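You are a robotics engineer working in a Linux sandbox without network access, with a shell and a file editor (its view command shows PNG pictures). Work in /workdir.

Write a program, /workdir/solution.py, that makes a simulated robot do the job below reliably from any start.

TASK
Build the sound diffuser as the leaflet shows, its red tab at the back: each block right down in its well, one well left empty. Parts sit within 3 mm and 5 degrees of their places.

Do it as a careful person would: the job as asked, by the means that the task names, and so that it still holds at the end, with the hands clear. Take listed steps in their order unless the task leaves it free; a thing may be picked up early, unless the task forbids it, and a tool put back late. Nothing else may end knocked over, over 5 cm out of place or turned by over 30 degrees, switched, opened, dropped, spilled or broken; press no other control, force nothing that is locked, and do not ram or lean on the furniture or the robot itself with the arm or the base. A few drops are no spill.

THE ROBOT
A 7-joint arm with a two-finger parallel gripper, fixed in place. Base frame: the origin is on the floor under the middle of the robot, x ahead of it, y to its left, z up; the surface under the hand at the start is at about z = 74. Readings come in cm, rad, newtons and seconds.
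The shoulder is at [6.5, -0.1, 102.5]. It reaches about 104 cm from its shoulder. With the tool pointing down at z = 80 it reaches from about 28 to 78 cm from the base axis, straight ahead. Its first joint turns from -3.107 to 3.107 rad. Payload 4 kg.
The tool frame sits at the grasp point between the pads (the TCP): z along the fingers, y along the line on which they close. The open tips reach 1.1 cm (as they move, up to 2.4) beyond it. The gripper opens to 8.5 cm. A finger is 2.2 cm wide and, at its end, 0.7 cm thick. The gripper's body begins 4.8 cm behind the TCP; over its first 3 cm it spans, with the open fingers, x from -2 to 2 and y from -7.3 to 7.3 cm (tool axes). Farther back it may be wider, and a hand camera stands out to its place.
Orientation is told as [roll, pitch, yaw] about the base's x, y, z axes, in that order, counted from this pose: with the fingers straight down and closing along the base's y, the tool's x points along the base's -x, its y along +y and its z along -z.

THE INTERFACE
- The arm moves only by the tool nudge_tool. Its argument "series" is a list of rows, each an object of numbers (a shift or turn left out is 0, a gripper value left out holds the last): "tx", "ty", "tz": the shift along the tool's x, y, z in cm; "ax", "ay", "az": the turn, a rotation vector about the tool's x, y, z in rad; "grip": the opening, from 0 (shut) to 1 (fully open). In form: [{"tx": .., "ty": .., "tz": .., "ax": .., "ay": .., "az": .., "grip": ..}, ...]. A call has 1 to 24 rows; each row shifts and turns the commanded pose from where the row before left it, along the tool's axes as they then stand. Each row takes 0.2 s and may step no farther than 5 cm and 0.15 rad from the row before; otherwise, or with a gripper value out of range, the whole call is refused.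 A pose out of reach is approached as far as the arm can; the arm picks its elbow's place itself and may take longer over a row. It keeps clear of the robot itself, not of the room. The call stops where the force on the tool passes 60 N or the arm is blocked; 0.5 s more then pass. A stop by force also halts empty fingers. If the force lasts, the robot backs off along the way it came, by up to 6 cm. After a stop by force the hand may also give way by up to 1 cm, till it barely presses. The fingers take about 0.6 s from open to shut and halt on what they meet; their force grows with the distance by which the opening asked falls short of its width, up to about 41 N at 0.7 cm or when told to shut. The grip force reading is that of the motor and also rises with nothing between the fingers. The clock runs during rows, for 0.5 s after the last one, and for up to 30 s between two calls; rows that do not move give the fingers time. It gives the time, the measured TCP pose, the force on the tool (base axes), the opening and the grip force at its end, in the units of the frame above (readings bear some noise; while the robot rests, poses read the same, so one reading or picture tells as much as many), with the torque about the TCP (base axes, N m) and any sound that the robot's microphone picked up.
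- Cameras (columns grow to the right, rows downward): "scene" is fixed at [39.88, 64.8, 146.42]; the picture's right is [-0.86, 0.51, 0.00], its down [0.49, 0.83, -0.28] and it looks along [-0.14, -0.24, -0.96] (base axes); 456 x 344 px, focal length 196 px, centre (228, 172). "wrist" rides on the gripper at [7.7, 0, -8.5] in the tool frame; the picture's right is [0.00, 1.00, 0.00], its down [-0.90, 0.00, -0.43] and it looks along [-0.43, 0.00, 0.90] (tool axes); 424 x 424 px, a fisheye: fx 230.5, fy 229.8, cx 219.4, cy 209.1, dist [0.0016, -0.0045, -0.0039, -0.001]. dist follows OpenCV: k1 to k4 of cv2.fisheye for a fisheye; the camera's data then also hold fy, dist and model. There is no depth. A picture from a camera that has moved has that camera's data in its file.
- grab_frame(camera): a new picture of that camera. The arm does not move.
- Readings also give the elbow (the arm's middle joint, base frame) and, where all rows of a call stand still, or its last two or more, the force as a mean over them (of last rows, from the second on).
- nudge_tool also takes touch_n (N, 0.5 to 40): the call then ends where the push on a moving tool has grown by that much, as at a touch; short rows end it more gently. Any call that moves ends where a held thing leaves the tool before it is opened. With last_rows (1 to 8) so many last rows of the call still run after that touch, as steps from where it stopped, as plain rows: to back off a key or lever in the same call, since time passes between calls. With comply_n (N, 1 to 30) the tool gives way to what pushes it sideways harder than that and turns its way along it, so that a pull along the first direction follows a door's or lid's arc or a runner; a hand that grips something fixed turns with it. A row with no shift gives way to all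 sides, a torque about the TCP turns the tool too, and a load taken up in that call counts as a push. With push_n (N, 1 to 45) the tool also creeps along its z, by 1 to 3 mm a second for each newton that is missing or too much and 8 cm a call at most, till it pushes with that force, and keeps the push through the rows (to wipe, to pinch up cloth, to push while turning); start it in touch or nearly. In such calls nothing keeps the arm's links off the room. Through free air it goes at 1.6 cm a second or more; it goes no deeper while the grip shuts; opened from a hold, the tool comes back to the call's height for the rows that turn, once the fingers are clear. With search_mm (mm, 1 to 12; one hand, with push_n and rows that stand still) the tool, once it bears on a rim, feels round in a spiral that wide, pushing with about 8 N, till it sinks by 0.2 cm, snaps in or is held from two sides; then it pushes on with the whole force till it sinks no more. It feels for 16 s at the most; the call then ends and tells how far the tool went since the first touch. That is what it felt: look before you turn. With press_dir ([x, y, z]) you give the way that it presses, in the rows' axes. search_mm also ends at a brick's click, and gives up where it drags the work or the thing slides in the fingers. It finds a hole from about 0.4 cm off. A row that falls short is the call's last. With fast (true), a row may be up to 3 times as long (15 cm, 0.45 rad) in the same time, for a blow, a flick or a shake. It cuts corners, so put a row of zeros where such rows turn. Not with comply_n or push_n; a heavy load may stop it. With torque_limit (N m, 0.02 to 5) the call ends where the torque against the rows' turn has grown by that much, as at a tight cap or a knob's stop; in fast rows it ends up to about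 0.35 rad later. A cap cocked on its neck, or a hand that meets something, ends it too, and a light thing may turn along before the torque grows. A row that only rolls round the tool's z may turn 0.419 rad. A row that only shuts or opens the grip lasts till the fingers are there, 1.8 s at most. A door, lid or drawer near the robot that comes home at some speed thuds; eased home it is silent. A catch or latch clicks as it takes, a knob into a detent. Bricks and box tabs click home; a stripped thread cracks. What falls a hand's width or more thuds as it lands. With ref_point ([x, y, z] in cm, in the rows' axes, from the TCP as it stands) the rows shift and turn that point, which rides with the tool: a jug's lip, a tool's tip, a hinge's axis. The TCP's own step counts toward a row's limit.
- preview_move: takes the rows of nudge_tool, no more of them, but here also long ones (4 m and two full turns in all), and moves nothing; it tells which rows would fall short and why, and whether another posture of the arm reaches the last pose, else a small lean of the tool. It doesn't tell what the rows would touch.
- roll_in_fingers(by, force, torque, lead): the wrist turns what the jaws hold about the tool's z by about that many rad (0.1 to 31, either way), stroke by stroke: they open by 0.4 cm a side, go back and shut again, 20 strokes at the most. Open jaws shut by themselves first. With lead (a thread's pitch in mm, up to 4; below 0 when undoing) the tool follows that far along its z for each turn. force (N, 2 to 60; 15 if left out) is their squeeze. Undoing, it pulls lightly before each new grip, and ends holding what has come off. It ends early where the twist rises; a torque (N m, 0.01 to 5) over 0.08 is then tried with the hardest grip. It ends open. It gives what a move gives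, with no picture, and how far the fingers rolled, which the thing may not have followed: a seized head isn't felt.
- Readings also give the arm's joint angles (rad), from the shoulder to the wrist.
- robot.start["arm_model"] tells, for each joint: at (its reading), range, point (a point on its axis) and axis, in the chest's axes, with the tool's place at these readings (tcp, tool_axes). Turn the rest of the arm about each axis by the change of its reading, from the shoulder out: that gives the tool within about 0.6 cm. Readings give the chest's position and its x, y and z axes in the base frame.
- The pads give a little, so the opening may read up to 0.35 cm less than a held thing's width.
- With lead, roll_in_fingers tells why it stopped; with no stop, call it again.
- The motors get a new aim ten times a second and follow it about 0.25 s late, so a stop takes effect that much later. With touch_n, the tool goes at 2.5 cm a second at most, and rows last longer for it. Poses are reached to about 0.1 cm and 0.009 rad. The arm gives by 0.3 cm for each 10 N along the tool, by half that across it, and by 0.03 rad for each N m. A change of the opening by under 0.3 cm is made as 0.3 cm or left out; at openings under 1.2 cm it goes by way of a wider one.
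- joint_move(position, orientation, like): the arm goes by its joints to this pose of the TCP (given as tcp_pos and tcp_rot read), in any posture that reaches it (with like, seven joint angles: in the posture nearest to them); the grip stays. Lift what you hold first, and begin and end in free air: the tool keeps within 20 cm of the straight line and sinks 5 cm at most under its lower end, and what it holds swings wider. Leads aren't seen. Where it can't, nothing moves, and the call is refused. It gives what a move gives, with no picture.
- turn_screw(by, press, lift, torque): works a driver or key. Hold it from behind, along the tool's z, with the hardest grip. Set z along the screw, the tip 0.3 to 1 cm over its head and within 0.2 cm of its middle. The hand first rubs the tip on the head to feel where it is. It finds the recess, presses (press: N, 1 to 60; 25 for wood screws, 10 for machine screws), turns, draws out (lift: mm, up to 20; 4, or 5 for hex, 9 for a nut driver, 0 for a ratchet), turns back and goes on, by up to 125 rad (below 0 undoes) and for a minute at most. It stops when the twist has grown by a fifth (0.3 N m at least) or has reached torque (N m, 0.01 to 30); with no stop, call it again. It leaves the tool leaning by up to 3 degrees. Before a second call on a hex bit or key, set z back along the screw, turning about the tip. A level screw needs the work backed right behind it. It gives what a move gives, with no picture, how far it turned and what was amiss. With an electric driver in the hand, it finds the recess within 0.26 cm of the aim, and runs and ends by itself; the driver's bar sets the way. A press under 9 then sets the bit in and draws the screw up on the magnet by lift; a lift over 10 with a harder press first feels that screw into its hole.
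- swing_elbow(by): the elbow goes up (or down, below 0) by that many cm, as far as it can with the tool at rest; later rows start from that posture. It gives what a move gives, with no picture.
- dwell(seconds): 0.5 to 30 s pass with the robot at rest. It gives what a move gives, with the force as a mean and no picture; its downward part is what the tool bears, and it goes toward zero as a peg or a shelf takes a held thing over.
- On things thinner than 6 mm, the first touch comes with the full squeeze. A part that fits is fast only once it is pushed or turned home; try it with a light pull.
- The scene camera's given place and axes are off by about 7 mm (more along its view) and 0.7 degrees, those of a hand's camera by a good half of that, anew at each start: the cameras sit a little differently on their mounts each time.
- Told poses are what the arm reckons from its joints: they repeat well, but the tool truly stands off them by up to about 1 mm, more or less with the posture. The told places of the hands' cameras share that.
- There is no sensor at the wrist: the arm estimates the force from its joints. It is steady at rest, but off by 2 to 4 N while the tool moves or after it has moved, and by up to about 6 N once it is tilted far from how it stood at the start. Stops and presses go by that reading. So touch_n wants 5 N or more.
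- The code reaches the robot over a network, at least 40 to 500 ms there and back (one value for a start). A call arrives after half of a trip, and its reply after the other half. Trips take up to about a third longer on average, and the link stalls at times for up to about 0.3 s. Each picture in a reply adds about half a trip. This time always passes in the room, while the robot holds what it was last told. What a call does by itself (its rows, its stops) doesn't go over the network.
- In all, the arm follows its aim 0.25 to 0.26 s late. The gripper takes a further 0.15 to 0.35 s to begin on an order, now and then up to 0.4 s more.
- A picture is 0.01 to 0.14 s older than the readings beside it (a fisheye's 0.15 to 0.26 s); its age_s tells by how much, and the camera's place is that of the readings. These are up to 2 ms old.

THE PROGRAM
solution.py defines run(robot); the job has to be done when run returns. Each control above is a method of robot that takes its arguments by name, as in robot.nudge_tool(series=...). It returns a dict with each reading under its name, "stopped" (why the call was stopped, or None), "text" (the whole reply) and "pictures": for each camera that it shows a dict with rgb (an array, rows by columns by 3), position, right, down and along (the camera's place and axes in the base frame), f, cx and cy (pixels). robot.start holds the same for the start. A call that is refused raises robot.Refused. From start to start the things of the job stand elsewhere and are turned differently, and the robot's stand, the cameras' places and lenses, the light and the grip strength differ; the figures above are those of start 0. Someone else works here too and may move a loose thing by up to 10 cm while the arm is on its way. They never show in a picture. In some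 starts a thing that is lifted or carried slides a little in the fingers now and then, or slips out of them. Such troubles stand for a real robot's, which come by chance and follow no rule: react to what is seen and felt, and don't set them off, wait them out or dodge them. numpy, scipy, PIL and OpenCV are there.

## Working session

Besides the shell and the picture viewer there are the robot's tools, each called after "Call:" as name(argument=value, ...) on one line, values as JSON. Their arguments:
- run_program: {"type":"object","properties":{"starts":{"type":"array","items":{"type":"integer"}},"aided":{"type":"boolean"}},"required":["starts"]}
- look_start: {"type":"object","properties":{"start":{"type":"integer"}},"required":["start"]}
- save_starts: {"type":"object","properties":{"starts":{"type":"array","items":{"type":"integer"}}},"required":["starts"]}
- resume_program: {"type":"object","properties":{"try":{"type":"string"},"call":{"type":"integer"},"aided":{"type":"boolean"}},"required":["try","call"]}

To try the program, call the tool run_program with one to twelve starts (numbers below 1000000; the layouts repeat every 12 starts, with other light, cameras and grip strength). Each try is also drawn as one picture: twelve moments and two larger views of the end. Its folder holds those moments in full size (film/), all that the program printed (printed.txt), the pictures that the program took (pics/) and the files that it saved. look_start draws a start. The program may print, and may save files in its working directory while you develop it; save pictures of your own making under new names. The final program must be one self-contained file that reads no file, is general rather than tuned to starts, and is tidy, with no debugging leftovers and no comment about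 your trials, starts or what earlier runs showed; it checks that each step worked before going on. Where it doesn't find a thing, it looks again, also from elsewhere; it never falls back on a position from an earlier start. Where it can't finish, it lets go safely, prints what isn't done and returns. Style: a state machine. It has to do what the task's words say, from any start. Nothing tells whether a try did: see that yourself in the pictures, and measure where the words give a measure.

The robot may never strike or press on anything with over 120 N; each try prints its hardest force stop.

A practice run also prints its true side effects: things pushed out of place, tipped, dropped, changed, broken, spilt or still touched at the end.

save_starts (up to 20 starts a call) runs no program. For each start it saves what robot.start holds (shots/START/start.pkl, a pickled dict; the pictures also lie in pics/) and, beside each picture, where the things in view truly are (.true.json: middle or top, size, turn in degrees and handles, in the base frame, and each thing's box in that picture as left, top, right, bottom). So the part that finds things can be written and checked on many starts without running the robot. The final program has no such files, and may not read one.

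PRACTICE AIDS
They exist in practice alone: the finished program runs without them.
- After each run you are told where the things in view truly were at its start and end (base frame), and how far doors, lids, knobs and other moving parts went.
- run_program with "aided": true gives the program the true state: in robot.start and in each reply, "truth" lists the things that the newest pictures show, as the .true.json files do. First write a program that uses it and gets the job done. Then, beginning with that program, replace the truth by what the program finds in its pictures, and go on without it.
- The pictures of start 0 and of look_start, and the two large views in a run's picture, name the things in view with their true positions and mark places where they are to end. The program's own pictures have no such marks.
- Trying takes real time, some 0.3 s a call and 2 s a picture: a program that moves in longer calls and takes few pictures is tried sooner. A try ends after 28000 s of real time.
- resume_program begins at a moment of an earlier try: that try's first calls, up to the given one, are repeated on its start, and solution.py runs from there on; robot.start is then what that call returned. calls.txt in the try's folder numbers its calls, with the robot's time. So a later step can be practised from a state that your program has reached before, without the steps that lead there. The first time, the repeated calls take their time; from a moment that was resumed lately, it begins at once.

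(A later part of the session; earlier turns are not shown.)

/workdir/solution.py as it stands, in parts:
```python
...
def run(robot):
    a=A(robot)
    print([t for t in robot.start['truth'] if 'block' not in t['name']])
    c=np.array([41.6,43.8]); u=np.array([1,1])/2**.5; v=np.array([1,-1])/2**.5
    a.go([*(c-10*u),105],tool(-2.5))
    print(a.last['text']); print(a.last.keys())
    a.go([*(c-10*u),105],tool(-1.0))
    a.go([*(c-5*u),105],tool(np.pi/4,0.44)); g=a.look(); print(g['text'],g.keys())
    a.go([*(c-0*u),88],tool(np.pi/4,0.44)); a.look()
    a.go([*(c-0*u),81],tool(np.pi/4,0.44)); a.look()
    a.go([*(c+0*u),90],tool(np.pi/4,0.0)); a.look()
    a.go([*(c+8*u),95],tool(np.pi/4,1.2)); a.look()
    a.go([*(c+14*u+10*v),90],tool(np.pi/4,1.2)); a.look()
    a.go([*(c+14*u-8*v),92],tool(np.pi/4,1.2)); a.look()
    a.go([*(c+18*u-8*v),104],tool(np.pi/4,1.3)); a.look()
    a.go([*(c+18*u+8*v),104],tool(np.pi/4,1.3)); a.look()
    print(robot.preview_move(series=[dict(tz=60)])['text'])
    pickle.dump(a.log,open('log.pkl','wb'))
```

Call:
run_program(starts=[2], aided=true)

```text
start 2: the program ran to its end; ended at 20 s after 21 calls; force stops 0; side effects: none; picture: runs/003_start2/film.png
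truly, at the start (base frame, cm): diffuser block middle [44.5, 27.4, 78.1], turned -3.0 degrees; diffuser block middle [28.3, 33.6, 75.7], turned -37.0 degrees; diffuser block middle [59.5, 34.2, 79.3], turned 45.0 degrees; diffuser block middle [33.6, 27.4, 76.9], turned -40.0 degrees; diffuser block middle [24.3, 38.9, 76.9], turned -62.0 degrees; diffuser block middle [48.6, 32.7, 79.3], turned 142.0 degrees; diffuser block middle [51.9, 25.2, 78.1], turned 67.0 degrees; diffuser block middle [34.5, 59.0, 79.3], turned 128.0 degrees; diffuser block middle [30.1, 22.1, 75.7], turned -35.0 degrees; diffuser block middle [24.0, 53.2, 78.1], turned -28.0 degrees; diffuser block middle [20.0, 34.3, 75.7], turned 42.0 degrees; diffuser block middle [10.2, 41.7, 75.7], turned -62.0 degrees; diffuser block middle [17.4, 43.8, 78.1], turned -67.0 degrees; diffuser block middle [39.4, 22.3, 76.9], turned -145.0 degrees; diffuser block middle [29.8, 63.6, 79.3], turned -107.0 degrees; diffuser frame middle [41.6, 43.8, 75.1], turned -45.0 degrees
truly, at the end (base frame, cm): diffuser block middle [44.5, 27.4, 78.1], turned -3.0 degrees; diffuser block middle [28.3, 33.6, 75.7], turned -37.0 degrees; diffuser block middle [59.5, 34.2, 79.3], turned 45.0 degrees; diffuser block middle [33.6, 27.4, 76.9], turned -40.0 degrees; diffuser block middle [24.3, 38.9, 76.9], turned -62.0 degrees; diffuser block middle [48.6, 32.7, 79.3], turned 142.0 degrees; diffuser block middle [51.9, 25.2, 78.1], turned 67.0 degrees; diffuser block middle [34.5, 59.0, 79.3], turned 128.0 degrees; diffuser block middle [30.1, 22.1, 75.7], turned -35.0 degrees; diffuser block middle [24.0, 53.2, 78.1], turned -28.0 degrees; diffuser block middle [20.0, 34.3, 75.7], turned 42.0 degrees; diffuser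 block middle [10.2, 41.7, 75.7], turned -62.0 degrees; diffuser block middle [17.4, 43.8, 78.1], turned -67.0 degrees; diffuser block middle [39.4, 22.3, 76.9], turned -145.0 degrees; diffuser block middle [29.8, 63.6, 79.3], turned -107.0 degrees; pencil microphone middle [45.5, 6.6, 76.2], turned -135.0 degrees
 [17.7, 20.9, 2.3], 'yaw': -45.0, 'tilt': 0, 'foot_top_z': [74.0, 76.3]}]
go [ 34.52893219  36.72893219 105.        ] -> [34.49, 36.72, 104.99] [ 0.      0.002  -0.0004] [0.74, 0.394, -0.255, 1.363, 0.098, 1.396, 2.791] None 1.6 []
time_s: 1.6
tcp_pos: [34.49, 36.72, 104.99]
tcp_rot: [0.0, 0.002, 0.642]
contact_force: [-0.9, -2.3, -1.7]
ft_torque: [0.18, -0.14, -0.09]
gripper_width: 8.53
gripper_force: 0.0
joint angles: [0.74, 0.394, -0.255, 1.363, 0.098, 1.396, 2.791]
elbow: [18.2, 10.4, 141.39]
joints allow a turn about the tool's z of: [6.283, -0.349]
chest position: [0.01, -0.0, 102.49]
chest axes: [[1.0, 0.0, 0.0], [0.0, 1.0, 0.0], [0.0, 0.0, 1.0]]
dict_keys(['stopped', 'text', 'time_s', 'tcp_pos', 'tcp_rot', 'contact_force', 'ft_torque', 'gripper_width', 'gripper_force', 'joint angles', 'elbow', "joints allow a turn about the tool's z of", 'chest position', 'chest axes', 'truth', 'pictures'])
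go [ 34.52893219  36.72893219 105.        ] -> [34.53, 36.72, 104.92] [ 0.0007 -0.004   0.3706] [0.311, 1.134, -2.002, 1.351, 1.189, 2.047, 3.061] None 4.3 []
go [ 38.06446609  40.26446609 105.        ] -> [34.38, 36.66, 104.97] [-0.4699 -0.2562  2.1062] [0.311, 1.131, -2.002, 1.354, 1.185, 2.049, 3.065] None 5.1 []
taken dict_keys(['stopped', 'text', 'taken', 'truth', 'pictures'])
go [41.6 43.8 88. ] -> [33.85, 39.41, 87.36] [-0.4709 -0.2556  2.106 ] [0.295, 1.335, -1.737, 1.611, 1.325, 1.723, 2.978] None 6.8 []
go [41.6 43.8 81. ] -> [33.29, 42.28, 81.08] [-0.4727 -0.2575  2.1037] [0.358, 1.429, -1.651, 1.592, 1.428, 1.648, 2.962] None 7.9 []
go [41.6 43.8 90. ] -> [34.08, 38.6, 89.16] [ 0.4768 -0.2483  2.1102] [-0.017, 1.47, -1.927, 1.915, 1.428, 1.433, 2.974] None 10.2 []
go [47.25685425 49.45685425 95.        ] -> [35.58, 30.32, 90.09] [-1.7065 -0.3299  1.3456] [0.501, 1.185, -1.363, 1.41, 1.115, 2.053, 3.061] None 12.8 []
go [58.57056275 46.62842712 90.        ] -> [26.28, 26.16, 82.48] [-1.7039 -0.324   1.3397] [0.564, 1.164, -1.206, 1.759, 0.99, 1.742, 2.77] None 14.3 []
go [45.84264069 59.35634919 92.        ] -> [39.24, 27.99, 83.89] [-1.7041 -0.317   1.3487] [0.41, 1.337, -1.408, 1.47, 1.292, 2.049, 3.058] None 16.7 []
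go [ 48.67106781  62.18477631 104.        ] -> [39.7, 24.62, 86.4] [-1.7934 -0.3485  1.2447] [0.351, 1.267, -1.391, 1.541, 1.232, 2.051, 3.056] None 17.8 []
go [ 59.98477631  50.87106781 104.        ] -> [23.99, 21.48, 86.01] [-1.7878 -0.3478  1.2394] [0.511, 1.117, -1.314, 1.908, 0.911, 1.782, 2.639] None 19.5 []
every row is in reach
```

```bash
cd /workdir; sed -i 's/tool(-2.5)/tool(2.5)/; s/tool(-1.0)/tool(1.0)/' solution.py; cat runs/003_start2/calls.txt | head -5; ls runs/003_start2
```

```text
1 1.6 s nudge_tool
2 4.3 s nudge_tool
3 5.1 s nudge_tool
4 5.2 s grab_frame
5 6.8 s nudge_tool
calls.txt
film
film.png
log.pkl
pics
printed.txt
solution.py
```

Call:
run_program(starts=[2], aided=true)

```text
start 2: the program ran to its end; ended at 21 s after 21 calls; force stops 0; side effects: none; picture: runs/004_start2/film.png
truly, at the start (base frame, cm): diffuser block middle [44.5, 27.4, 78.1], turned -3.0 degrees; diffuser block middle [28.3, 33.6, 75.7], turned -37.0 degrees; diffuser block middle [59.5, 34.2, 79.3], turned 45.0 degrees; diffuser block middle [33.6, 27.4, 76.9], turned -40.0 degrees; diffuser block middle [24.3, 38.9, 76.9], turned -62.0 degrees; diffuser block middle [48.6, 32.7, 79.3], turned 142.0 degrees; diffuser block middle [51.9, 25.2, 78.1], turned 67.0 degrees; diffuser block middle [34.5, 59.0, 79.3], turned 128.0 degrees; diffuser block middle [30.1, 22.1, 75.7], turned -35.0 degrees; diffuser block middle [24.0, 53.2, 78.1], turned -28.0 degrees; diffuser block middle [20.0, 34.3, 75.7], turned 42.0 degrees; diffuser block middle [10.2, 41.7, 75.7], turned -62.0 degrees; diffuser block middle [17.4, 43.8, 78.1], turned -67.0 degrees; diffuser block middle [39.4, 22.3, 76.9], turned -145.0 degrees; diffuser block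 middle [29.8, 63.6, 79.3], turned -107.0 degrees; diffuser frame middle [41.6, 43.8, 75.1], turned -45.0 degrees
truly, at the end (base frame, cm): diffuser block middle [44.5, 27.4, 78.1], turned -3.0 degrees; diffuser block middle [28.3, 33.6, 75.7], turned -37.0 degrees; diffuser block middle [59.5, 34.2, 79.3], turned 45.0 degrees; diffuser block middle [33.6, 27.4, 76.9], turned -40.0 degrees; diffuser block middle [24.3, 38.9, 76.9], turned -62.0 degrees; diffuser block middle [48.6, 32.7, 79.3], turned 142.0 degrees; diffuser block middle [51.9, 25.2, 78.1], turned 67.0 degrees; diffuser block middle [34.5, 59.0, 79.3], turned 128.0 degrees; diffuser block middle [30.1, 22.1, 75.7], turned -35.0 degrees; diffuser block middle [24.0, 53.2, 78.1], turned -28.0 degrees; diffuser block middle [20.0, 34.3, 75.7], turned 42.0 degrees; diffuser block middle [10.2, 41.7, 75.7], turned -62.0 degrees; diffuser block middle [17.4, 43.8, 78.1], turned -67.0 degrees; diffuser block middle [39.4, 22.3, 76.9], turned -145.0 degrees; diffuser block middle [29.8, 63.6, 79.3], turned -107.0 degrees; diffuser leaflet middle [58.4, 58.2, 87.3], turned -46.0 degrees
 0.003  -0.003  -0.0006] [0.887, 0.384, -0.033, 1.365, 0.016, 1.396, 1.58] None 1.6 []
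time_s: 1.6
tcp_pos: [34.58, 36.76, 105.02]
tcp_rot: [-0.003, -0.003, -0.641]
contact_force: [-0.7, -2.2, -1.3]
ft_torque: [0.19, -0.11, -0.11]
gripper_width: 8.53
gripper_force: 0.0
joint angles: [0.887, 0.384, -0.033, 1.365, 0.016, 1.396, 1.58]
elbow: [16.4, 11.9, 141.49]
joints allow a turn about the tool's z of: [5.585, -1.571]
chest position: [0.01, -0.0, 102.49]
chest axes: [[1.0, 0.0, 0.0], [0.0, 1.0, 0.0], [0.0, 0.0, 1.0]]
dict_keys(['stopped', 'text', 'time_s', 'tcp_pos', 'tcp_rot', 'contact_force', 'ft_torque', 'gripper_width', 'gripper_force', 'joint angles', 'elbow', "joints allow a turn about the tool's z of", 'chest position', 'chest axes', 'truth', 'pictures'])
go [ 34.52893219  36.72893219 105.        ] -> [34.55, 36.73, 105.03] [ 0.002  -0.002   0.0004] [1.079, 0.382, 0.262, 1.374, -0.099, 1.4, 0.182] None 4.3 []
go [ 38.06446609  40.26446609 105.        ] -> [38.1, 40.23, 104.95] [-0.002  -0.004   0.0044] [1.176, 0.213, 0.302, 1.709, -0.021, 0.796, -0.103] None 5.7 []
taken dict_keys(['stopped', 'text', 'taken', 'truth', 'pictures'])
go [41.6 43.8 88. ] -> [41.67, 43.8, 88.04] [-0.0036 -0.004   0.0034] [1.066, 0.541, 0.215, 1.838, -0.171, 0.344, 0.024] None 7.5 []
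go [41.6 43.8 81. ] -> [41.63, 43.86, 81.06] [-0.0016 -0.002   0.0034] [1.014, 0.674, 0.141, 1.892, -0.195, 0.15, 0.045] None 8.6 []
go [41.6 43.8 90. ] -> [41.58, 43.77, 90.02] [-0.004   0.002  -0.0012] [0.974, 0.721, 0.161, 1.285, -0.112, 1.143, -0.019] None 10.4 []
go [47.25685425 49.45685425 95.        ] -> [47.24, 49.46, 95.08] [ 0.0035 -0.001   0.0014] [1.114, 0.654, 0.236, 2.164, -0.099, -0.848, -0.119] None 13.2 []
go [58.57056275 46.62842712 90.        ] -> [58.6, 46.71, 90.06] [0.0055 0.001  0.0017] [0.817, 0.834, 0.199, 1.976, 0.201, -0.883, -0.232] None 14.7 []
go [45.84264069 59.35634919 92.        ] -> [45.83, 59.44, 91.98] [-0.0015 -0.001   0.0014] [1.283, 0.812, 0.26, 1.908, -0.333, -0.724, -0.044] None 16.4 []
go [ 48.67106781  62.18477631 104.        ] -> [48.66, 62.25, 104.05] [ 0.0011  0.     -0.0009] [1.295, 0.665, 0.319, 1.772, -0.365, -0.55, 0.054] None 18.0 []
go [ 59.98477631  50.87106781 104.        ] -> [59.98, 50.99, 104.05] [ 0.0001  0.002  -0.0006] [0.824, 0.623, 0.131, 1.838, 0.15, -0.627, -0.176] None 20.4 []
would fall short: row 1 (row 1: joint 4 at its end (1 is at the shoulder); short by 29.8 cm and 0.0 rad; no clear posture reaches the last pose from here)
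```

```bash
cd /workdir; cat > mont.py <<'EOF'
import sys
from PIL import Image
def mont(files,out,cols=4,scale=1.0):
    ims=[Image.open(f).convert('RGB') if isinstance(f,str) else Image.fromarray(f) for f in files]
    w=int(max(i.width for i in ims)*scale);h=int(max(i.height for i in ims)*scale)
    W=Image.new('RGB',(w*min(cols,len(ims)),h*((len(ims)+cols-1)//cols)))
    for k,i in enumerate(ims): W.paste(i.resize((int(i.width*scale),int(i.height*scale)),Image.LANCZOS),((k%cols)*w,(k//cols)*h))
    W.save(out)
if __name__=='__main__': mont(sys.argv[4:],sys.argv[1],int(sys.argv[2]),float(sys.argv[3]))
EOF
ls runs/004_start2/pics runs/004_start2/film; python3 mont.py v/a.png 3 1.4 $(ls runs/004_start2/pics/*wrist.png | tail -9)
```

```text
runs/004_start2/film:
00_0s.png
01_0s.png
02_6s.png
03_6s.png
04_6s.png
05_13s.png
06_13s.png
07_20s.png
08_20s.png
09_20s.png
10_21s.png
11_21s.png

runs/004_start2/pics:
000_scene.json
000_scene.png
000_wrist.json
000_wrist.png
005_wrist.json
005_wrist.png
007_wrist.json
007_wrist.png
009_wrist.json
009_wrist.png
011_wrist.json
011_wrist.png
014_wrist.json
014_wrist.png
016_wrist.json
016_wrist.png
018_wrist.json
018_wrist.png
020_wrist.json
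020_wrist.png
023_wrist.json
023_wrist.png
```

View /workdir/v/a.png

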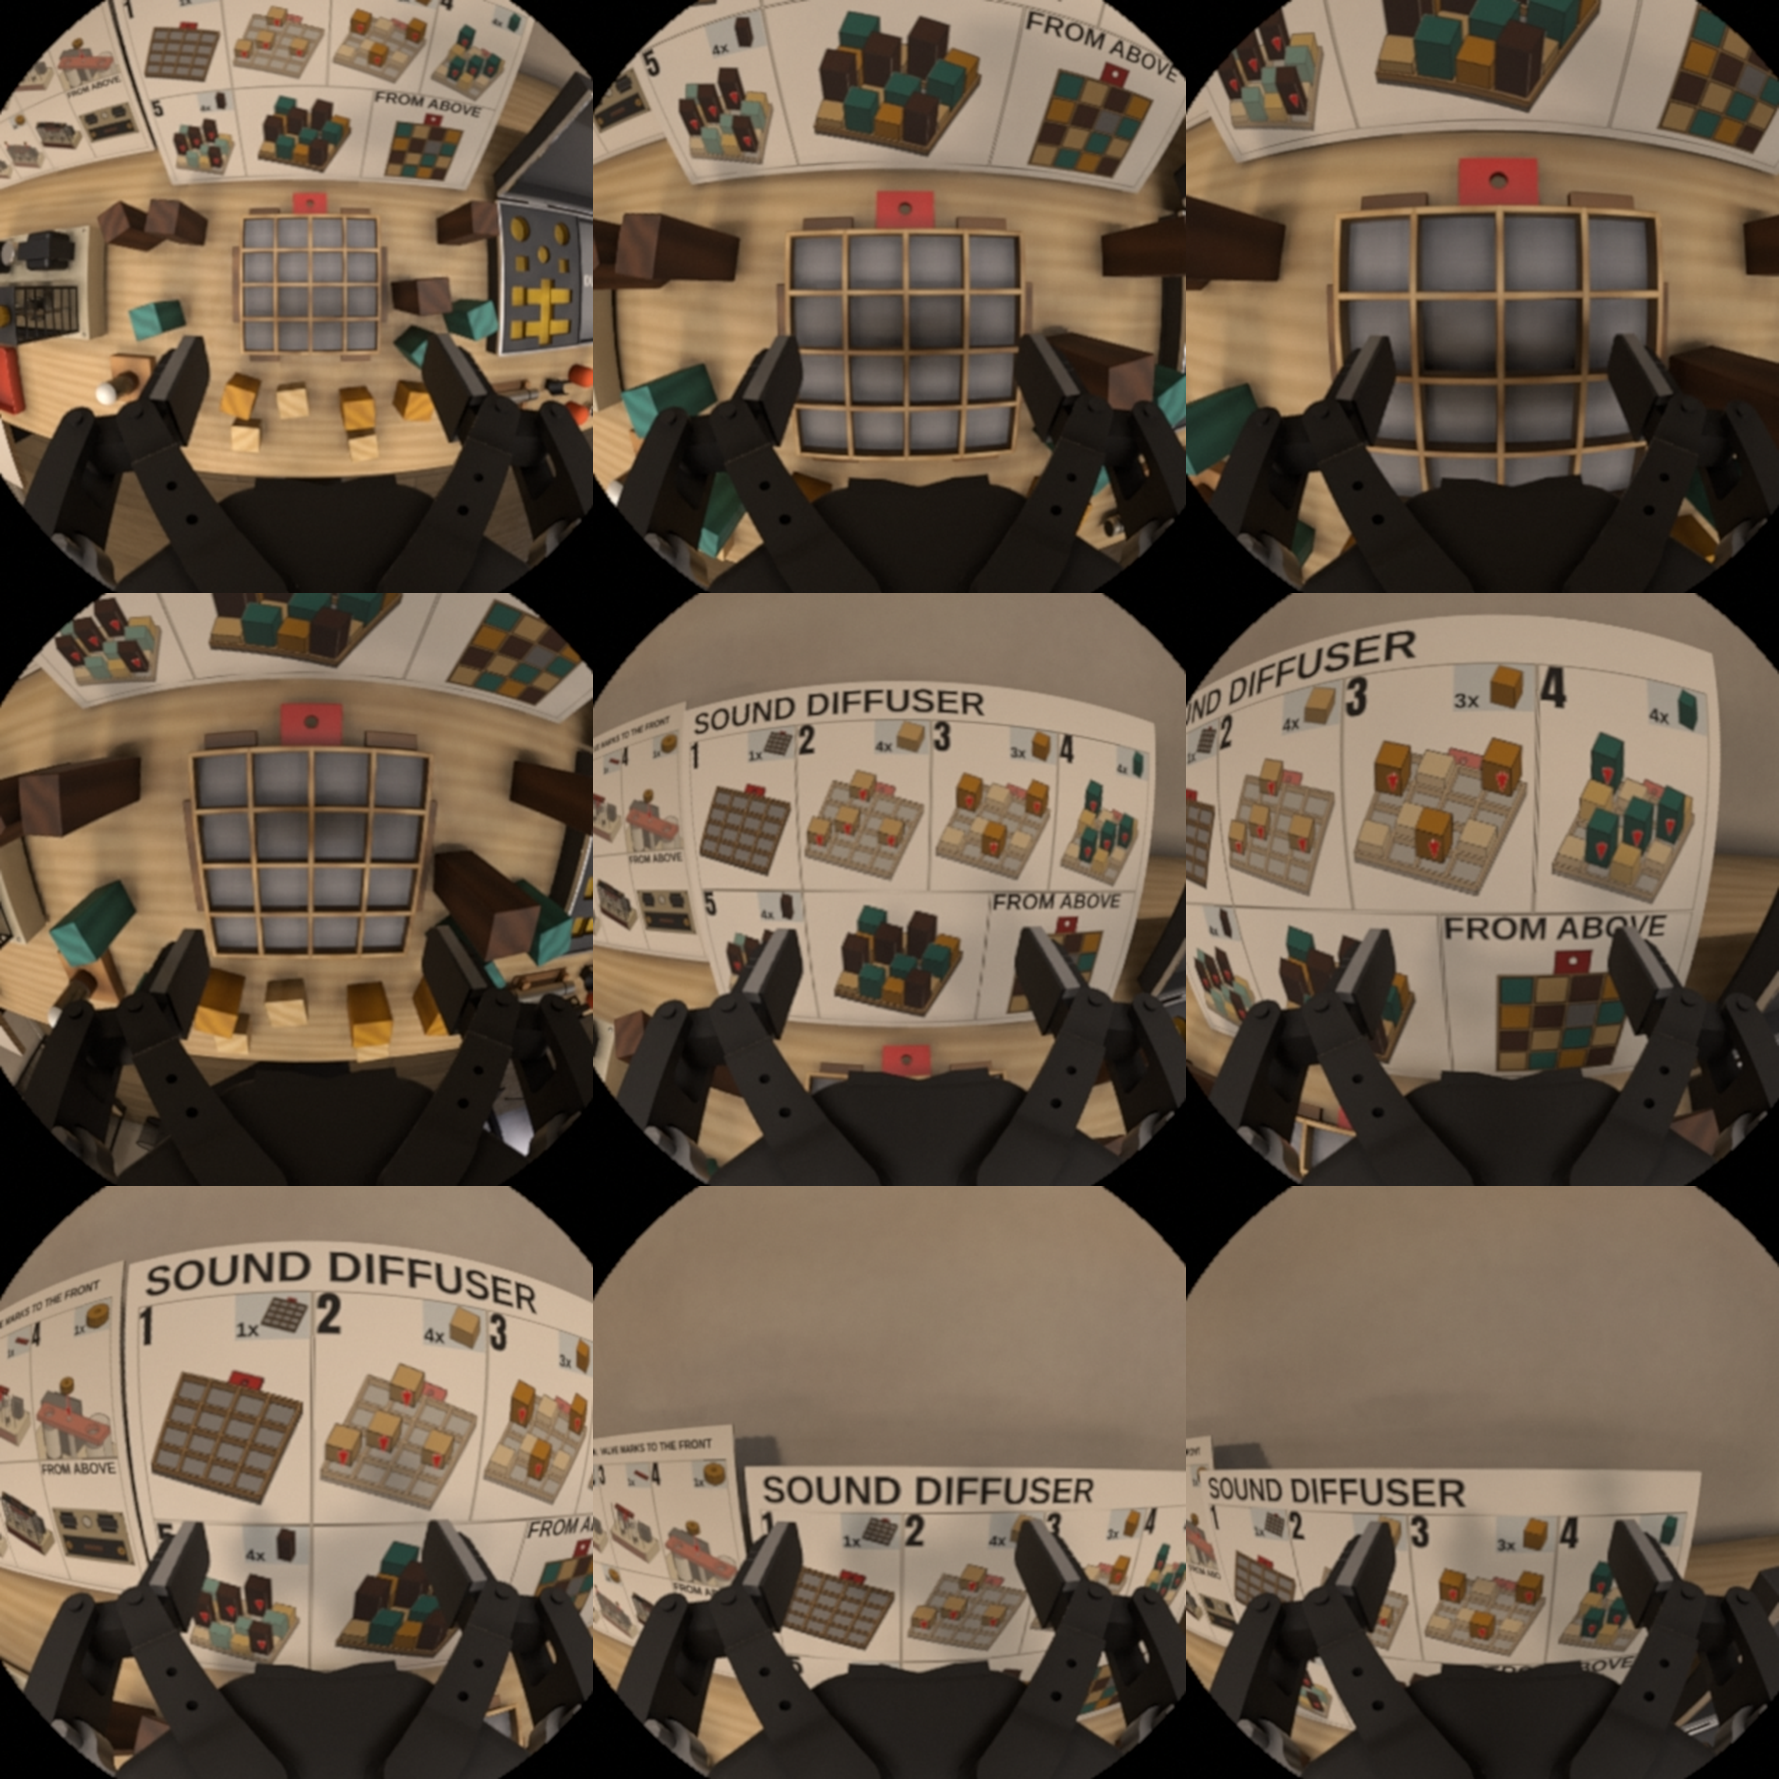

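View /workdir/runs/004_start2/film.png

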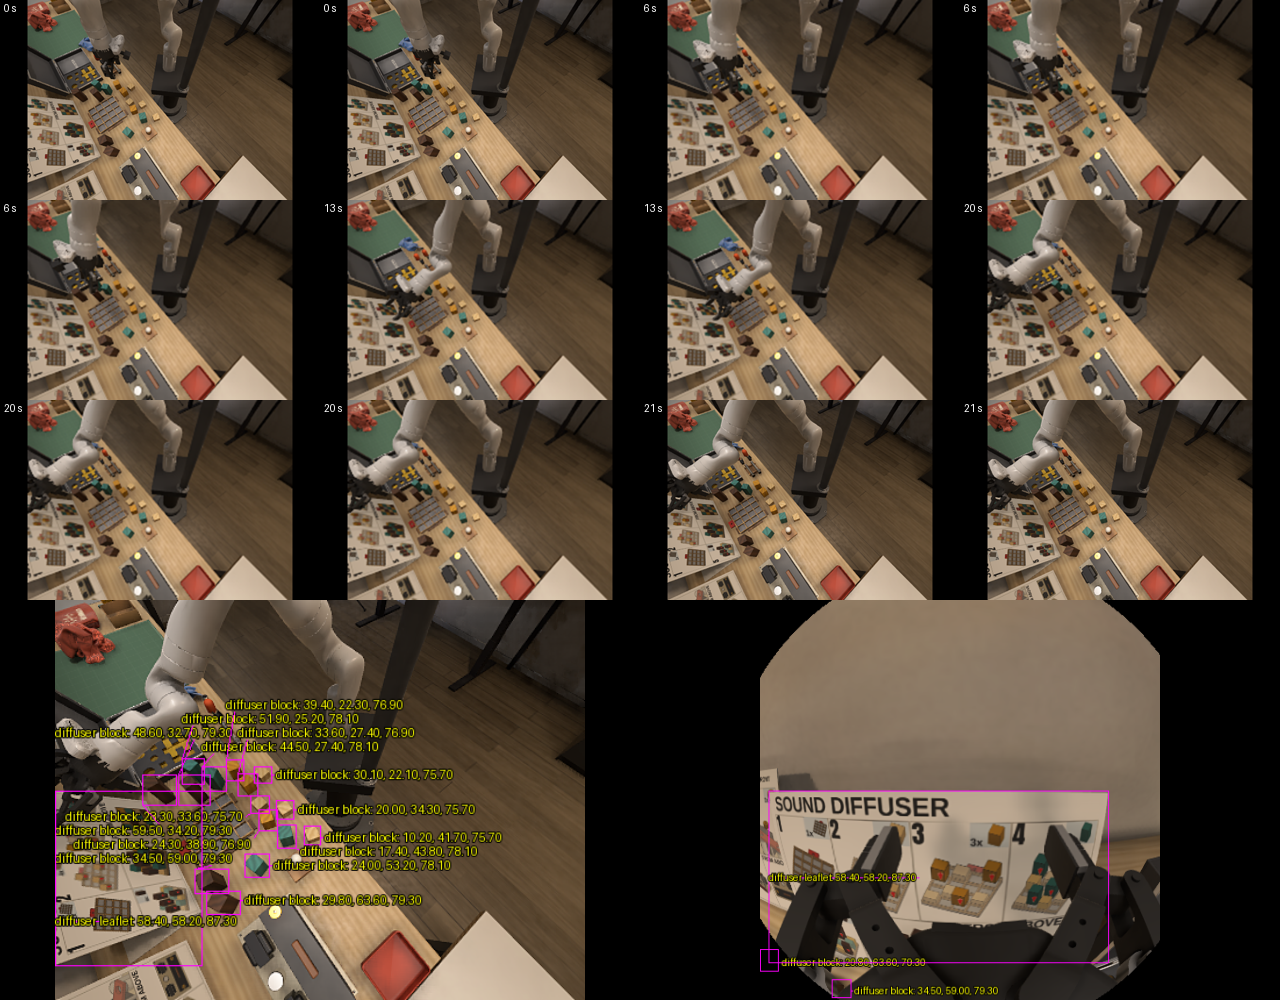

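```bash
cd /workdir; python3 -c "
from PIL import Image
W=Image.new('RGB',(1500,900))
W.paste(Image.open('runs/004_start2/pics/009_wrist.png').crop((90,100,315,325)).resize((900,900),Image.BICUBIC),(0,0))
W.paste(Image.open('runs/004_start2/pics/005_wrist.png').crop((260,60,340,140)).resize((450,450),Image.BICUBIC),(900,0))
W.paste(Image.open('runs/004_start2/pics/005_wrist.png').crop((145,240,295,340)).resize((600,400),Image.BICUBIC),(900,460))
W.save('v/a.png')
import pickle
L=pickle.load(open('runs/004_start2/log.pkl','rb'))
print(L[0]['taken'],[t for t in L[0]['truth'] if 'block' not in t['name']])
print({k:v for k,v in L[0]['pictures']['wrist'].items() if k!='rgb'})
print([t for t in L[-1]['truth'] if 'block' not in t['name']])
"
```

```text
 [{'name': 'diffuser frame', 'centre': [41.6, 43.8, 75.1], 'size': [17.7, 20.9, 2.3], 'yaw': -45.0, 'tilt': 0, 'foot_top_z': [74.0, 76.3]}]
{'position': array([ 40.49,  42.65, 115.91]), 'right': array([ 0.7049, -0.7093, -0.0026]), 'down': array([-0.7093, -0.705 ,  0.0077]), 'along': array([-0.0072, -0.0035, -1.    ]), 'f': 230.5, 'cx': 219.4, 'cy': 209.1, 'fy': 229.8, 'dist': array([ 0.0016, -0.0045, -0.0039, -0.001 ]), 'model': 'fisheye', 'age_s': 0.251}
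[{'name': 'diffuser leaflet', 'centre': [58.4, 58.2, 87.3], 'size': [42.0, 19.3, 26.5], 'yaw': -46.0, 'tilt': 0, 'foot_top_z': [74.0, 100.5]}]
```

View /workdir/v/a.png

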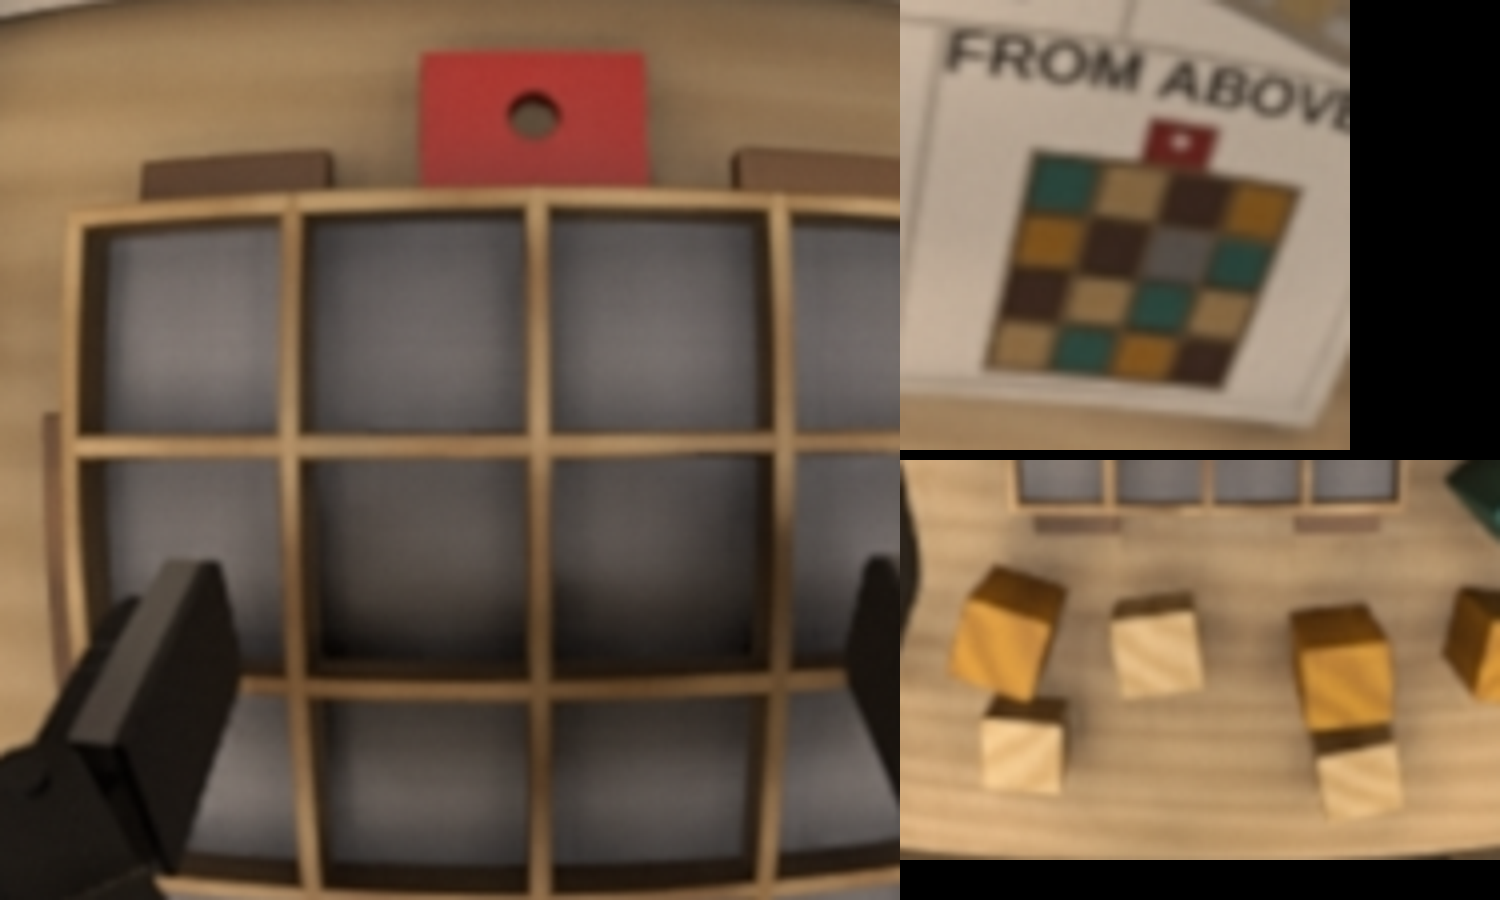

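```bash
cd /workdir; mkdir -p src; cat > src/a_base.py <<'EOF'
import cv2
import numpy as np
from scipy import ndimage, optimize
from scipy.spatial.transform import Rotation

# ---------------------------------------------------------------- the parts (cm)
TABLE = 74.0
SIDE = 3.8                                  # a block's square section
HEIGHTS = {"cream": 3.4, "orange": 5.8, "teal": 8.2, "brown": 10.6}   # in the leaflet's order
PITCH, WALL, RIM, FLOOR = 4.35, 0.3, 2.3, 0.4                         # the frame
HALF = 2 * PITCH + WALL / 2
TAB = (2.4, 3.2)                            # the red tab: half its width, its length
UP = np.array([0.0, 0.0, 1.0])


# ---------------------------------------------------------------- geometry
def unit(angle):
    return np.array([np.cos(angle), np.sin(angle), 0.0])


def turn(vector):
    return Rotation.from_rotvec(vector).as_matrix()


def turn_between(a, b):
    """The rotation vector, in a's axes, that takes the axes a to the axes b."""
    return Rotation.from_matrix(a.T @ b).as_rotvec()


def wrap(angle, period=2 * np.pi):
    return (angle + period / 2) % period - period / 2


def tool_axes(heading, lean=0.0):
    """Tool axes with the camera's side toward heading and the fingers leaning toward it."""
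    x = unit(heading) * np.cos(lean) + UP * np.sin(lean)
    z = unit(heading) * np.sin(lean) - UP * np.cos(lean)
    return np.column_stack([x, np.cross(z, x), z])


class Pose:
    """A place and three axes (columns)."""

    def __init__(self, p, R):
        self.p, self.R = np.array(p, float), np.array(R, float)

    def __matmul__(self, other):
        return Pose(self.p + self.R @ other.p, self.R @ other.R)

    def inverse(self):
        return Pose(-self.R.T @ self.p, self.R.T)

    def out(self, points):
        return np.asarray(points) @ self.R.T + self.p

    def into(self, points):
        return (np.asarray(points) - self.p) @ self.R

    def shifted(self, shift):
        return Pose(self.p + shift, self.R)

    def nudged(self, six):
        """Shifted and turned along its own axes."""
        return self @ Pose(six[:3], turn(six[3:]))

    @property
    def heading(self):
        return np.arctan2(self.R[1, 0], self.R[0, 0])


def flat_pose(x, y, z, yaw):
    return Pose([x, y, z], turn(UP * yaw))


# ---------------------------------------------------------------- pictures
class View:
    """A picture with its camera; colours are kept as logarithms, so that light and cast only add."""

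    def __init__(self, picture):
        self.rgb = np.asarray(picture["rgb"])[..., :3]
        self.log = np.log(self.rgb.astype(np.float32) + 8)
        axes = np.column_stack([picture[k] for k in ("right", "down", "along")])
        self.told = Pose(picture["position"], Rotation.from_matrix(axes).as_matrix())
        self.pose = self.told
        self.f = np.array([picture["f"], picture.get("fy", picture["f"])])
        self.centre = np.array([picture["cx"], picture["cy"]])
        self.dist = np.asarray(picture["dist"]) if picture.get("model") == "fisheye" else None
        self.open = np.ones(self.rgb.shape[:2], np.float32)     # 1 where the room is seen

    def pixels(self, local):
        """Where points given in the camera's axes fall in the picture."""
        if self.dist is None:
            scale = 1 / np.maximum(local[..., 2], 1e-3)
        else:
            r = np.hypot(local[..., 0], local[..., 1]) + 1e-9
            t = np.minimum(np.arctan2(r, local[..., 2]), 1.4)
            k, s = self.dist, t * t
            scale = t * (1 + s * (k[0] + s * (k[1] + s * (k[2] + s * k[3])))) / r
        return local[..., :2] * scale[..., None] * self.f + self.centre

    def project(self, points):
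        return self.pixels(self.pose.into(points))

    def sample(self, image, pixels):
        """The image's values at these pixels, 0 outside it."""
        flat = np.asarray(pixels, np.float32).reshape(-1, 2)
        count = len(flat)
        flat = np.vstack([flat, np.zeros((-count % 512 if count else 512, 2), np.float32)])
        values = cv2.remap(image, flat.reshape(-1, 512, 2), None, cv2.INTER_LINEAR)
        return values.reshape(-1, *image.shape[2:])[:count].reshape(pixels.shape[:-1] + image.shape[2:])

    def unwarp(self, points):
        """The colours at a grid of points, and which of them are in view."""
        pixels = self.project(points)
        return self.sample(self.log, pixels), self.sample(self.open, pixels) > 0.99


def level_grid(low, high, step, z):
    """Points on a level plane; rows go along y, columns along x."""
    x, y = np.meshgrid(np.arange(low[0], high[0], step), np.arange(low[1], high[1], step))
    return np.dstack([x, y, np.full_like(x, z)])


def chroma(log):
    """Red over green and green over blue."""
    return np.stack([log[..., 0] - log[..., 1], log[..., 1] - log[..., 2]], -1)


# ---------------------------------------------------------------- the frame
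# Its pose: the middle of the grid on the table, x toward the red tab.
def frame_template(yaw, step):
    reach = np.arange(-13, 13.01, step / 3)
    x, y = np.meshgrid(reach, reach)
    u, v = x * np.cos(yaw) + y * np.sin(yaw), y * np.cos(yaw) - x * np.sin(yaw)
    image = np.zeros(x.shape + (2,), np.float32)
    wells = (np.maximum(abs(u), abs(v)) < HALF) & (np.minimum(abs(wrap(u, PITCH)), abs(wrap(v, PITCH))) > WALL)
    image[wells] = -0.17, -0.35
    image[(u > HALF) & (u < HALF + TAB[1]) & (abs(v) < TAB[0])] = 0.8, -0.3
    size = int(26 / step) | 1
    return cv2.resize(image, (size, size), interpolation=cv2.INTER_AREA)


def spot_frame(view, step=0.4):
    """The frame's rough pose in one picture and how well it matches (0 to 1)."""
    grid = level_grid((-40, -110), (110, 110), step, TABLE + RIM - 0.8)
    colours, seen = view.unwarp(grid)
    if seen.sum() < 100:
        return None, 0.0
    image = chroma(colours)
    image[~seen] = np.median(image[seen], 0)
    image += np.random.default_rng(0).normal(0, 0.02, image.shape).astype(np.float32)
    best = (0.0, None)
    for yaw in np.radians(np.arange(0, 360, 6)):
        template = frame_template(yaw, step)
        _, score, _, (col, row) = cv2.minMaxLoc(cv2.matchTemplate(image, template, cv2.TM_CCOEFF_NORMED))
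        if score > best[0]:
            x, y, _ = grid[row + len(template) // 2, col + len(template) // 2]
            best = score, flat_pose(x, y, TABLE, yaw)
    return best[1], best[0]
EOF
cat > t_frame.py <<'EOF'
import sys,pickle,time; sys.path.insert(0,'src')
from a_base import *
for i in range(12):
    d=pickle.load(open(f'shots/{i}/start.pkl','rb'))
    for c in ('scene','wrist'):
        t=time.time(); p,s=spot_frame(View(d['pictures'][c])); print(i,c,p.p.round(1),round(np.degrees(p.heading)),round(s,2),round(time.time()-t,1),end=' | ')
    print()
EOF
python3 t_frame.py
```

```text
0 scene [48.  48.8 74. ] 48 0.72 1.4 | 0 wrist [-23.6  86.   74. ] -24 0.54 1.5 | 
1 scene [42.  42.8 74. ] 42 0.72 1.4 | 1 wrist [-27.2  82.   74. ] -42 0.45 1.4 | 
2 scene [41.2 40.8 74. ] 48 0.66 1.5 | 2 wrist [40.  42.8 74. ] 48 0.71 1.5 | 
3 scene [48.  42.4 74. ] 48 0.6 1.4 | 3 wrist [47.2 42.8 74. ] 42 0.58 1.4 | 
4 scene [44.  53.6 74. ] 42 0.73 1.4 | 4 wrist [44.  52.8 74. ] 42 0.47 1.4 | 
5 scene [44.4 53.2 74. ] 42 0.84 1.3 | 5 wrist [44.  54.4 74. ] 42 0.49 1.4 | 
6 scene [46.  52.4 74. ] 48 0.85 1.2 | 6 wrist [44.4 53.6 74. ] 42 0.78 1.1 | 
7 scene [37.2 53.6 74. ] 48 0.63 1.3 | 7 wrist [36.8 53.6 74. ] 42 0.68 1.4 | 
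8 scene [41.2 50.  74. ] 48 0.77 1.3 | 8 wrist [ 10.  -32.8  74. ] 18 0.46 1.3 | 
9 scene [41.2 56.  74. ] 48 0.63 1.3 | 9 wrist [-21.6  84.4  74. ] -12 0.53 1.3 | 
10 scene [30.  51.6 74. ] 42 0.66 1.4 | 10 wrist [30.  53.2 74. ] 48 0.69 1.4 | 
11 scene [54.4 49.2 74. ] 48 0.59 1.4 | 11 wrist [ 6. 14. 74.] 90 0.48 1.3 | 
```

```bash
cd /workdir; cat > src/b_arm.py <<'EOF'


# ---------------------------------------------------------------- the arm
FULL_OPEN = 8.5


def heading_and_lean(R):
    heading = np.arctan2(R[0, 1], -R[1, 1])
    return heading, np.arctan2(R[:, 2] @ unit(heading), -R[2, 2])


class Arm:
    """Moves the tool by poses and keeps the newest readings."""

    def __init__(self, robot):
        self.robot = robot
        self.take(robot.start)
        model = robot.start["arm_model"]
        joints = np.array(model["point"]) + robot.start["chest position"]
        self.shoulder = np.array([*joints[0, :2], joints[1, 2]])
        self.span = np.linalg.norm(joints[3] - joints[1]) + np.linalg.norm(joints[5] - joints[3])
        self.hand_length = np.linalg.norm(joints[5] - self.pose.p)
        exact = Pose(self.pose.p, Rotation.from_matrix(np.array(model["tool_axes"]).T).as_matrix())
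        self.mount = exact.inverse() @ View(robot.start["pictures"]["wrist"]).told

    def take(self, reply):
        self.reply = reply
        self.pose = Pose(reply["tcp_pos"], Rotation.from_euler("xyz", reply["tcp_rot"]).as_matrix() * [-1, 1, -1])
        self.width = reply["gripper_width"]

    def bearing(self, point):
        return np.arctan2(point[1] - self.shoulder[1], point[0] - self.shoulder[0])

    def swivel(self, pose):
        """How far the camera's side is turned from pointing away from the shoulder."""
        return wrap(heading_and_lean(pose.R)[0] - self.bearing(pose.p))

    def slack(self, pose):
        """How much farther the arm could stretch at this pose."""
        return self.span - np.linalg.norm(pose.p - self.hand_length * pose.R[:, 2] - self.shoulder)

    def within_reach(self, pose, slack=1.5):
        """The pose, drawn level toward the shoulder as far as the reach asks."""
        for _ in range(60):
            if self.slack(pose) >= slack:
                break
            pose = pose.shifted(-0.5 * unit(self.bearing(pose.p)))
        return pose

    def path(self, start, goal, step=4.0):
        """Poses along a straight line, eased at both ends; the wrist turns the way that its joint allows."""
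        ends = []
        for pose in (start, goal):
            heading, lean = heading_and_lean(pose.R)
            rest = turn_between(tool_axes(heading, lean), pose.R)
            ends.append(np.r_[pose.p, self.bearing(pose.p) + self.swivel(pose), lean, rest])
        change = ends[1] - ends[0]
        size = max(np.linalg.norm(change[:3]) / step, (np.hypot(*change[3:5]) + np.linalg.norm(change[5:])) / 0.13)
        count = int(np.ceil(size + 1.0))
        weights = np.minimum(1.0, 0.5 * np.minimum(np.arange(count), np.arange(count)[::-1]) + 0.5)
        states = ends[0] + np.outer(np.cumsum(weights) / weights.sum(), change)
        return [Pose(s[:3], tool_axes(s[3], s[4]) @ turn(s[5:])) for s in states]

    def follow(self, poses, width=None, **options):
        """Runs through the poses; False if the robot stopped on the way."""
        rows, before = [], self.pose
        for pose in poses:
            numbers = np.r_[before.into(pose.p), turn_between(before.R, pose.R)]
            rows.append(dict(zip(("tx", "ty", "tz", "ax", "ay", "az"), map(float, numbers))))
            before = pose
        if width is not None:
            rows[0]["grip"] = float(min(1.0, width / FULL_OPEN))
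        for first in range(0, len(rows), 24):
            self.take(self.robot.nudge_tool(series=rows[first:first + 24], **options))
            if self.reply["stopped"]:
                return False
        return True

    def go(self, goal, step=4.0, **options):
        return self.follow(self.path(self.pose, goal, step) + [goal], **options)

    def grip(self, width):
        self.follow([self.pose] * 3, width=width)
        return self.width
EOF
cat > src/x_survey.py <<'EOF'

import pickle
def run(robot):
    a=Arm(robot)
    F,s=spot_frame(View(robot.start['pictures']['scene']))
    log=[]
    def look(tag):
        g=robot.grab_frame(camera='wrist'); log.append(dict(tag=tag,pic=g['pictures']['wrist'],truth=g.get('truth'),reply={k:v for k,v in a.reply.items() if k not in('truth','pictures')}))
    a.go(Pose([*a.pose.p[:2],max(a.pose.p[2],106)],a.pose.R))
    h=F.heading
    spots=[(-14,24),(-14,12),(-14,0),(-14,-12),(-14,-24),(-2,-24),(-2,-12),(-2,0),(-2,12),(-2,24)]
    if F.into(a.pose.p)[1]<0: spots=[(u,-v) for u,v in spots]
    for u,v in spots:
        R=tool_axes(h,0.25)
        p=F.out([u,v,42])-R@a.mount.p
        g=a.within_reach(Pose(p,R))
        ok=a.go(g); look('survey')
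        print(ok,(a.pose.p-g.p).round(2),turn_between(g.R,a.pose.R).round(4),round(a.slack(g),1),a.reply['joint angles'],a.reply['elbow'],a.reply['time_s'])
    a.go(a.within_reach(Pose(F.out([-4,0,30]),tool_axes(h,0.25))))
    for dh,lean,u,v,z in [(0,0.6,-1,0,16),(0,0.0,-1,0,16),(1.4,0.1,-2,0,17),(-1.4,0.1,-2,0,17),(0,0.3,-1,0,12)]:
        g=a.within_reach(Pose(F.out([u,v,z]),tool_axes(h+dh,lean)))
        ok=a.go(g); look('calib')
        print(ok,(a.pose.p-g.p).round(2),turn_between(g.R,a.pose.R).round(4),round(a.slack(g),1),a.reply['joint angles'],a.reply['elbow'],a.reply['time_s'])
    pickle.dump(dict(start=robot.start,views=log),open('log.pkl','wb'))
EOF
cat src/a_base.py src/b_arm.py src/x_survey.py > solution.py
```

```text
(no output)
```

Call:
run_program(starts=[3], aided=true)

```text
start 3: the program ran to its end; ended at 41 s after 32 calls; force stops 0; side effects: none; picture: runs/005_start3/film.png
truly, at the start (base frame, cm): diffuser block middle [57.6, 34.4, 78.1], turned -40.0 degrees; diffuser block middle [31.0, 38.1, 75.7], turned -42.0 degrees; diffuser block middle [65.5, 31.8, 79.3], turned -3.0 degrees; diffuser block middle [43.1, 27.8, 76.9], turned -49.0 degrees; diffuser block middle [31.4, 25.1, 76.9], turned -2.0 degrees; diffuser block middle [63.4, 39.8, 79.3], turned -138.0 degrees; diffuser block middle [53.2, 25.0, 78.1], turned 6.0 degrees; diffuser block middle [45.3, 65.4, 79.3], turned -38.0 degrees; diffuser block middle [35.7, 32.4, 75.7], turned -30.0 degrees; diffuser block middle [32.9, 51.7, 78.1], turned -133.0 degrees; diffuser block middle [24.7, 36.4, 75.7], turned 129.0 degrees; diffuser block middle [12.6, 45.1, 75.7], turned 131.0 degrees; diffuser block middle [27.0, 46.2, 78.1], turned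 117.0 degrees; diffuser block middle [43.5, 18.5, 76.9], turned 110.0 degrees; diffuser block middle [30.5, 58.4, 79.3], turned 175.0 degrees; pencil microphone middle [52.5, 6.6, 76.2], turned -135.0 degrees
truly, at the end (base frame, cm): diffuser block middle [57.6, 34.4, 78.1], turned -40.0 degrees; diffuser block middle [31.0, 38.1, 75.7], turned -42.0 degrees; diffuser block middle [65.5, 31.8, 79.3], turned -3.0 degrees; diffuser block middle [43.1, 27.8, 76.9], turned -49.0 degrees; diffuser block middle [31.4, 25.1, 76.9], turned -2.0 degrees; diffuser block middle [63.4, 39.8, 79.3], turned -138.0 degrees; diffuser block middle [53.2, 25.0, 78.1], turned 6.0 degrees; diffuser block middle [45.3, 65.4, 79.3], turned -38.0 degrees; diffuser block middle [35.7, 32.4, 75.7], turned -30.0 degrees; diffuser block middle [32.9, 51.7, 78.1], turned -133.0 degrees; diffuser block middle [24.7, 36.4, 75.7], turned 129.0 degrees; diffuser block middle [12.6, 45.1, 75.7], turned 131.0 degrees; diffuser block middle [27.0, 46.2, 78.1], turned 117.0 degrees; diffuser block middle [43.5, 18.5, 76.9], turned 110.0 degrees; diffuser block middle [30.5, 58.4, 79.3], turned 175.0 degrees; diffuser frame middle [48.7, 43.8, 75.1], turned -45.0 degrees
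True [-0.04 -0.03 -0.07] [-0.     -0.004   0.0002] 19.7 [-0.305, 0.346, -0.639, 1.503, 0.082, 1.147, 0.529] [18.98, -4.81, 142.21] 6.7
True [-0.02  0.07  0.04] [-0.      0.007   0.0002] 24.6 [-0.18, 0.182, -0.695, 1.695, 0.033, 1.065, 0.332] [13.0, -1.99, 143.91] 8.3
True [-0.02 -0.01 -0.02] [-0.0015 -0.002  -0.0018] 26.8 [0.042, 0.108, -0.777, 1.77, 0.08, 1.047, 0.0] [10.1, -0.5, 144.42] 10.0
True [ 0.03 -0.03  0.01] [-0.     -0.002   0.0002] 26.0 [0.354, 0.157, -0.866, 1.737, 0.236, 1.079, -0.45] [12.0, 1.42, 144.1] 11.7
True [ 0.07  0.03 -0.04] [-0.     -0.002   0.0002] 22.3 [0.745, 0.316, -0.892, 1.599, 0.449, 1.187, -0.89] [15.79, 8.01, 142.6] 13.5
True [ 0.08 -0.04  0.06] [-0.     -0.002   0.0002] 13.9 [0.841, 0.564, -0.794, 1.243, 0.565, 1.309, -0.777] [21.31, 16.01, 138.31] 15.2
True [-0.03 -0.01  0.08] [-0.002   0.003   0.0002] 17.1 [0.506, 0.482, -0.864, 1.389, 0.499, 1.218, -0.557] [23.1, 8.6, 140.0] 16.8
True [-0.02  0.02 -0.12] [-0.002   0.001   0.0002] 17.8 [0.218, 0.468, -0.88, 1.421, 0.429, 1.176, -0.279] [24.2, 3.3, 140.3] 18.7
True [-0.03 -0.1  -0.05] [0.0045 0.     0.0021] 15.9 [-0.014, 0.534, -0.901, 1.335, 0.414, 1.213, -0.023] [27.0, -1.09, 138.9] 20.6
True [-0.04  0.01  0.02] [-0.003   0.001  -0.0037] 11.7 [-0.14, 0.658, -0.897, 1.14, 0.452, 1.307, 0.197] [31.0, -4.29, 136.1] 22.4
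True [-0.03 -0.02  0.03] [-0.0062  0.002   0.0018] 30.3 [0.38, 0.585, -0.56, 1.901, 1.204, 0.283, -1.04] [27.5, 7.88, 137.79] 26.7
True [-0.07  0.04 -0.04] [ 0.005  -0.002  -0.0048] 12.0 [0.497, 0.866, -0.63, 1.154, 0.483, 1.267, -0.253] [34.31, 14.59, 130.0] 28.8
True [ 0.07 -0.07  0.02] [ 0.0003 -0.002  -0.0028] 13.0 [0.305, 0.941, -0.983, 1.196, 0.67, 1.318, 1.044] [38.38, 9.31, 127.71] 32.0
True [ 0.07 -0.03  0.  ] [ 0.0032 -0.001  -0.0016] 13.3 [0.709, 0.745, -0.251, 1.23, 0.291, 1.18, -1.566] [28.01, 18.09, 133.5] 37.5
True [-0.   -0.03  0.01] [-0.0035  0.005   0.0049] 22.3 [0.424, 0.738, -0.586, 1.613, 0.651, 0.658, -0.468] [31.8, 10.9, 133.79] 40.8
```

```bash
cd /workdir; sed -i '/print(ok/d' src/x_survey.py; sed -i "s/    h=F.heading/    h=F.heading; a.take(robot.swing_elbow(by=15))/" src/x_survey.py; cat src/a_base.py src/b_arm.py src/x_survey.py > solution.py; python3 mont.py v/a.png 5 0.85 $(ls runs/005_start3/pics/*wrist.png | tail -15)
```

```text
(no output)
```

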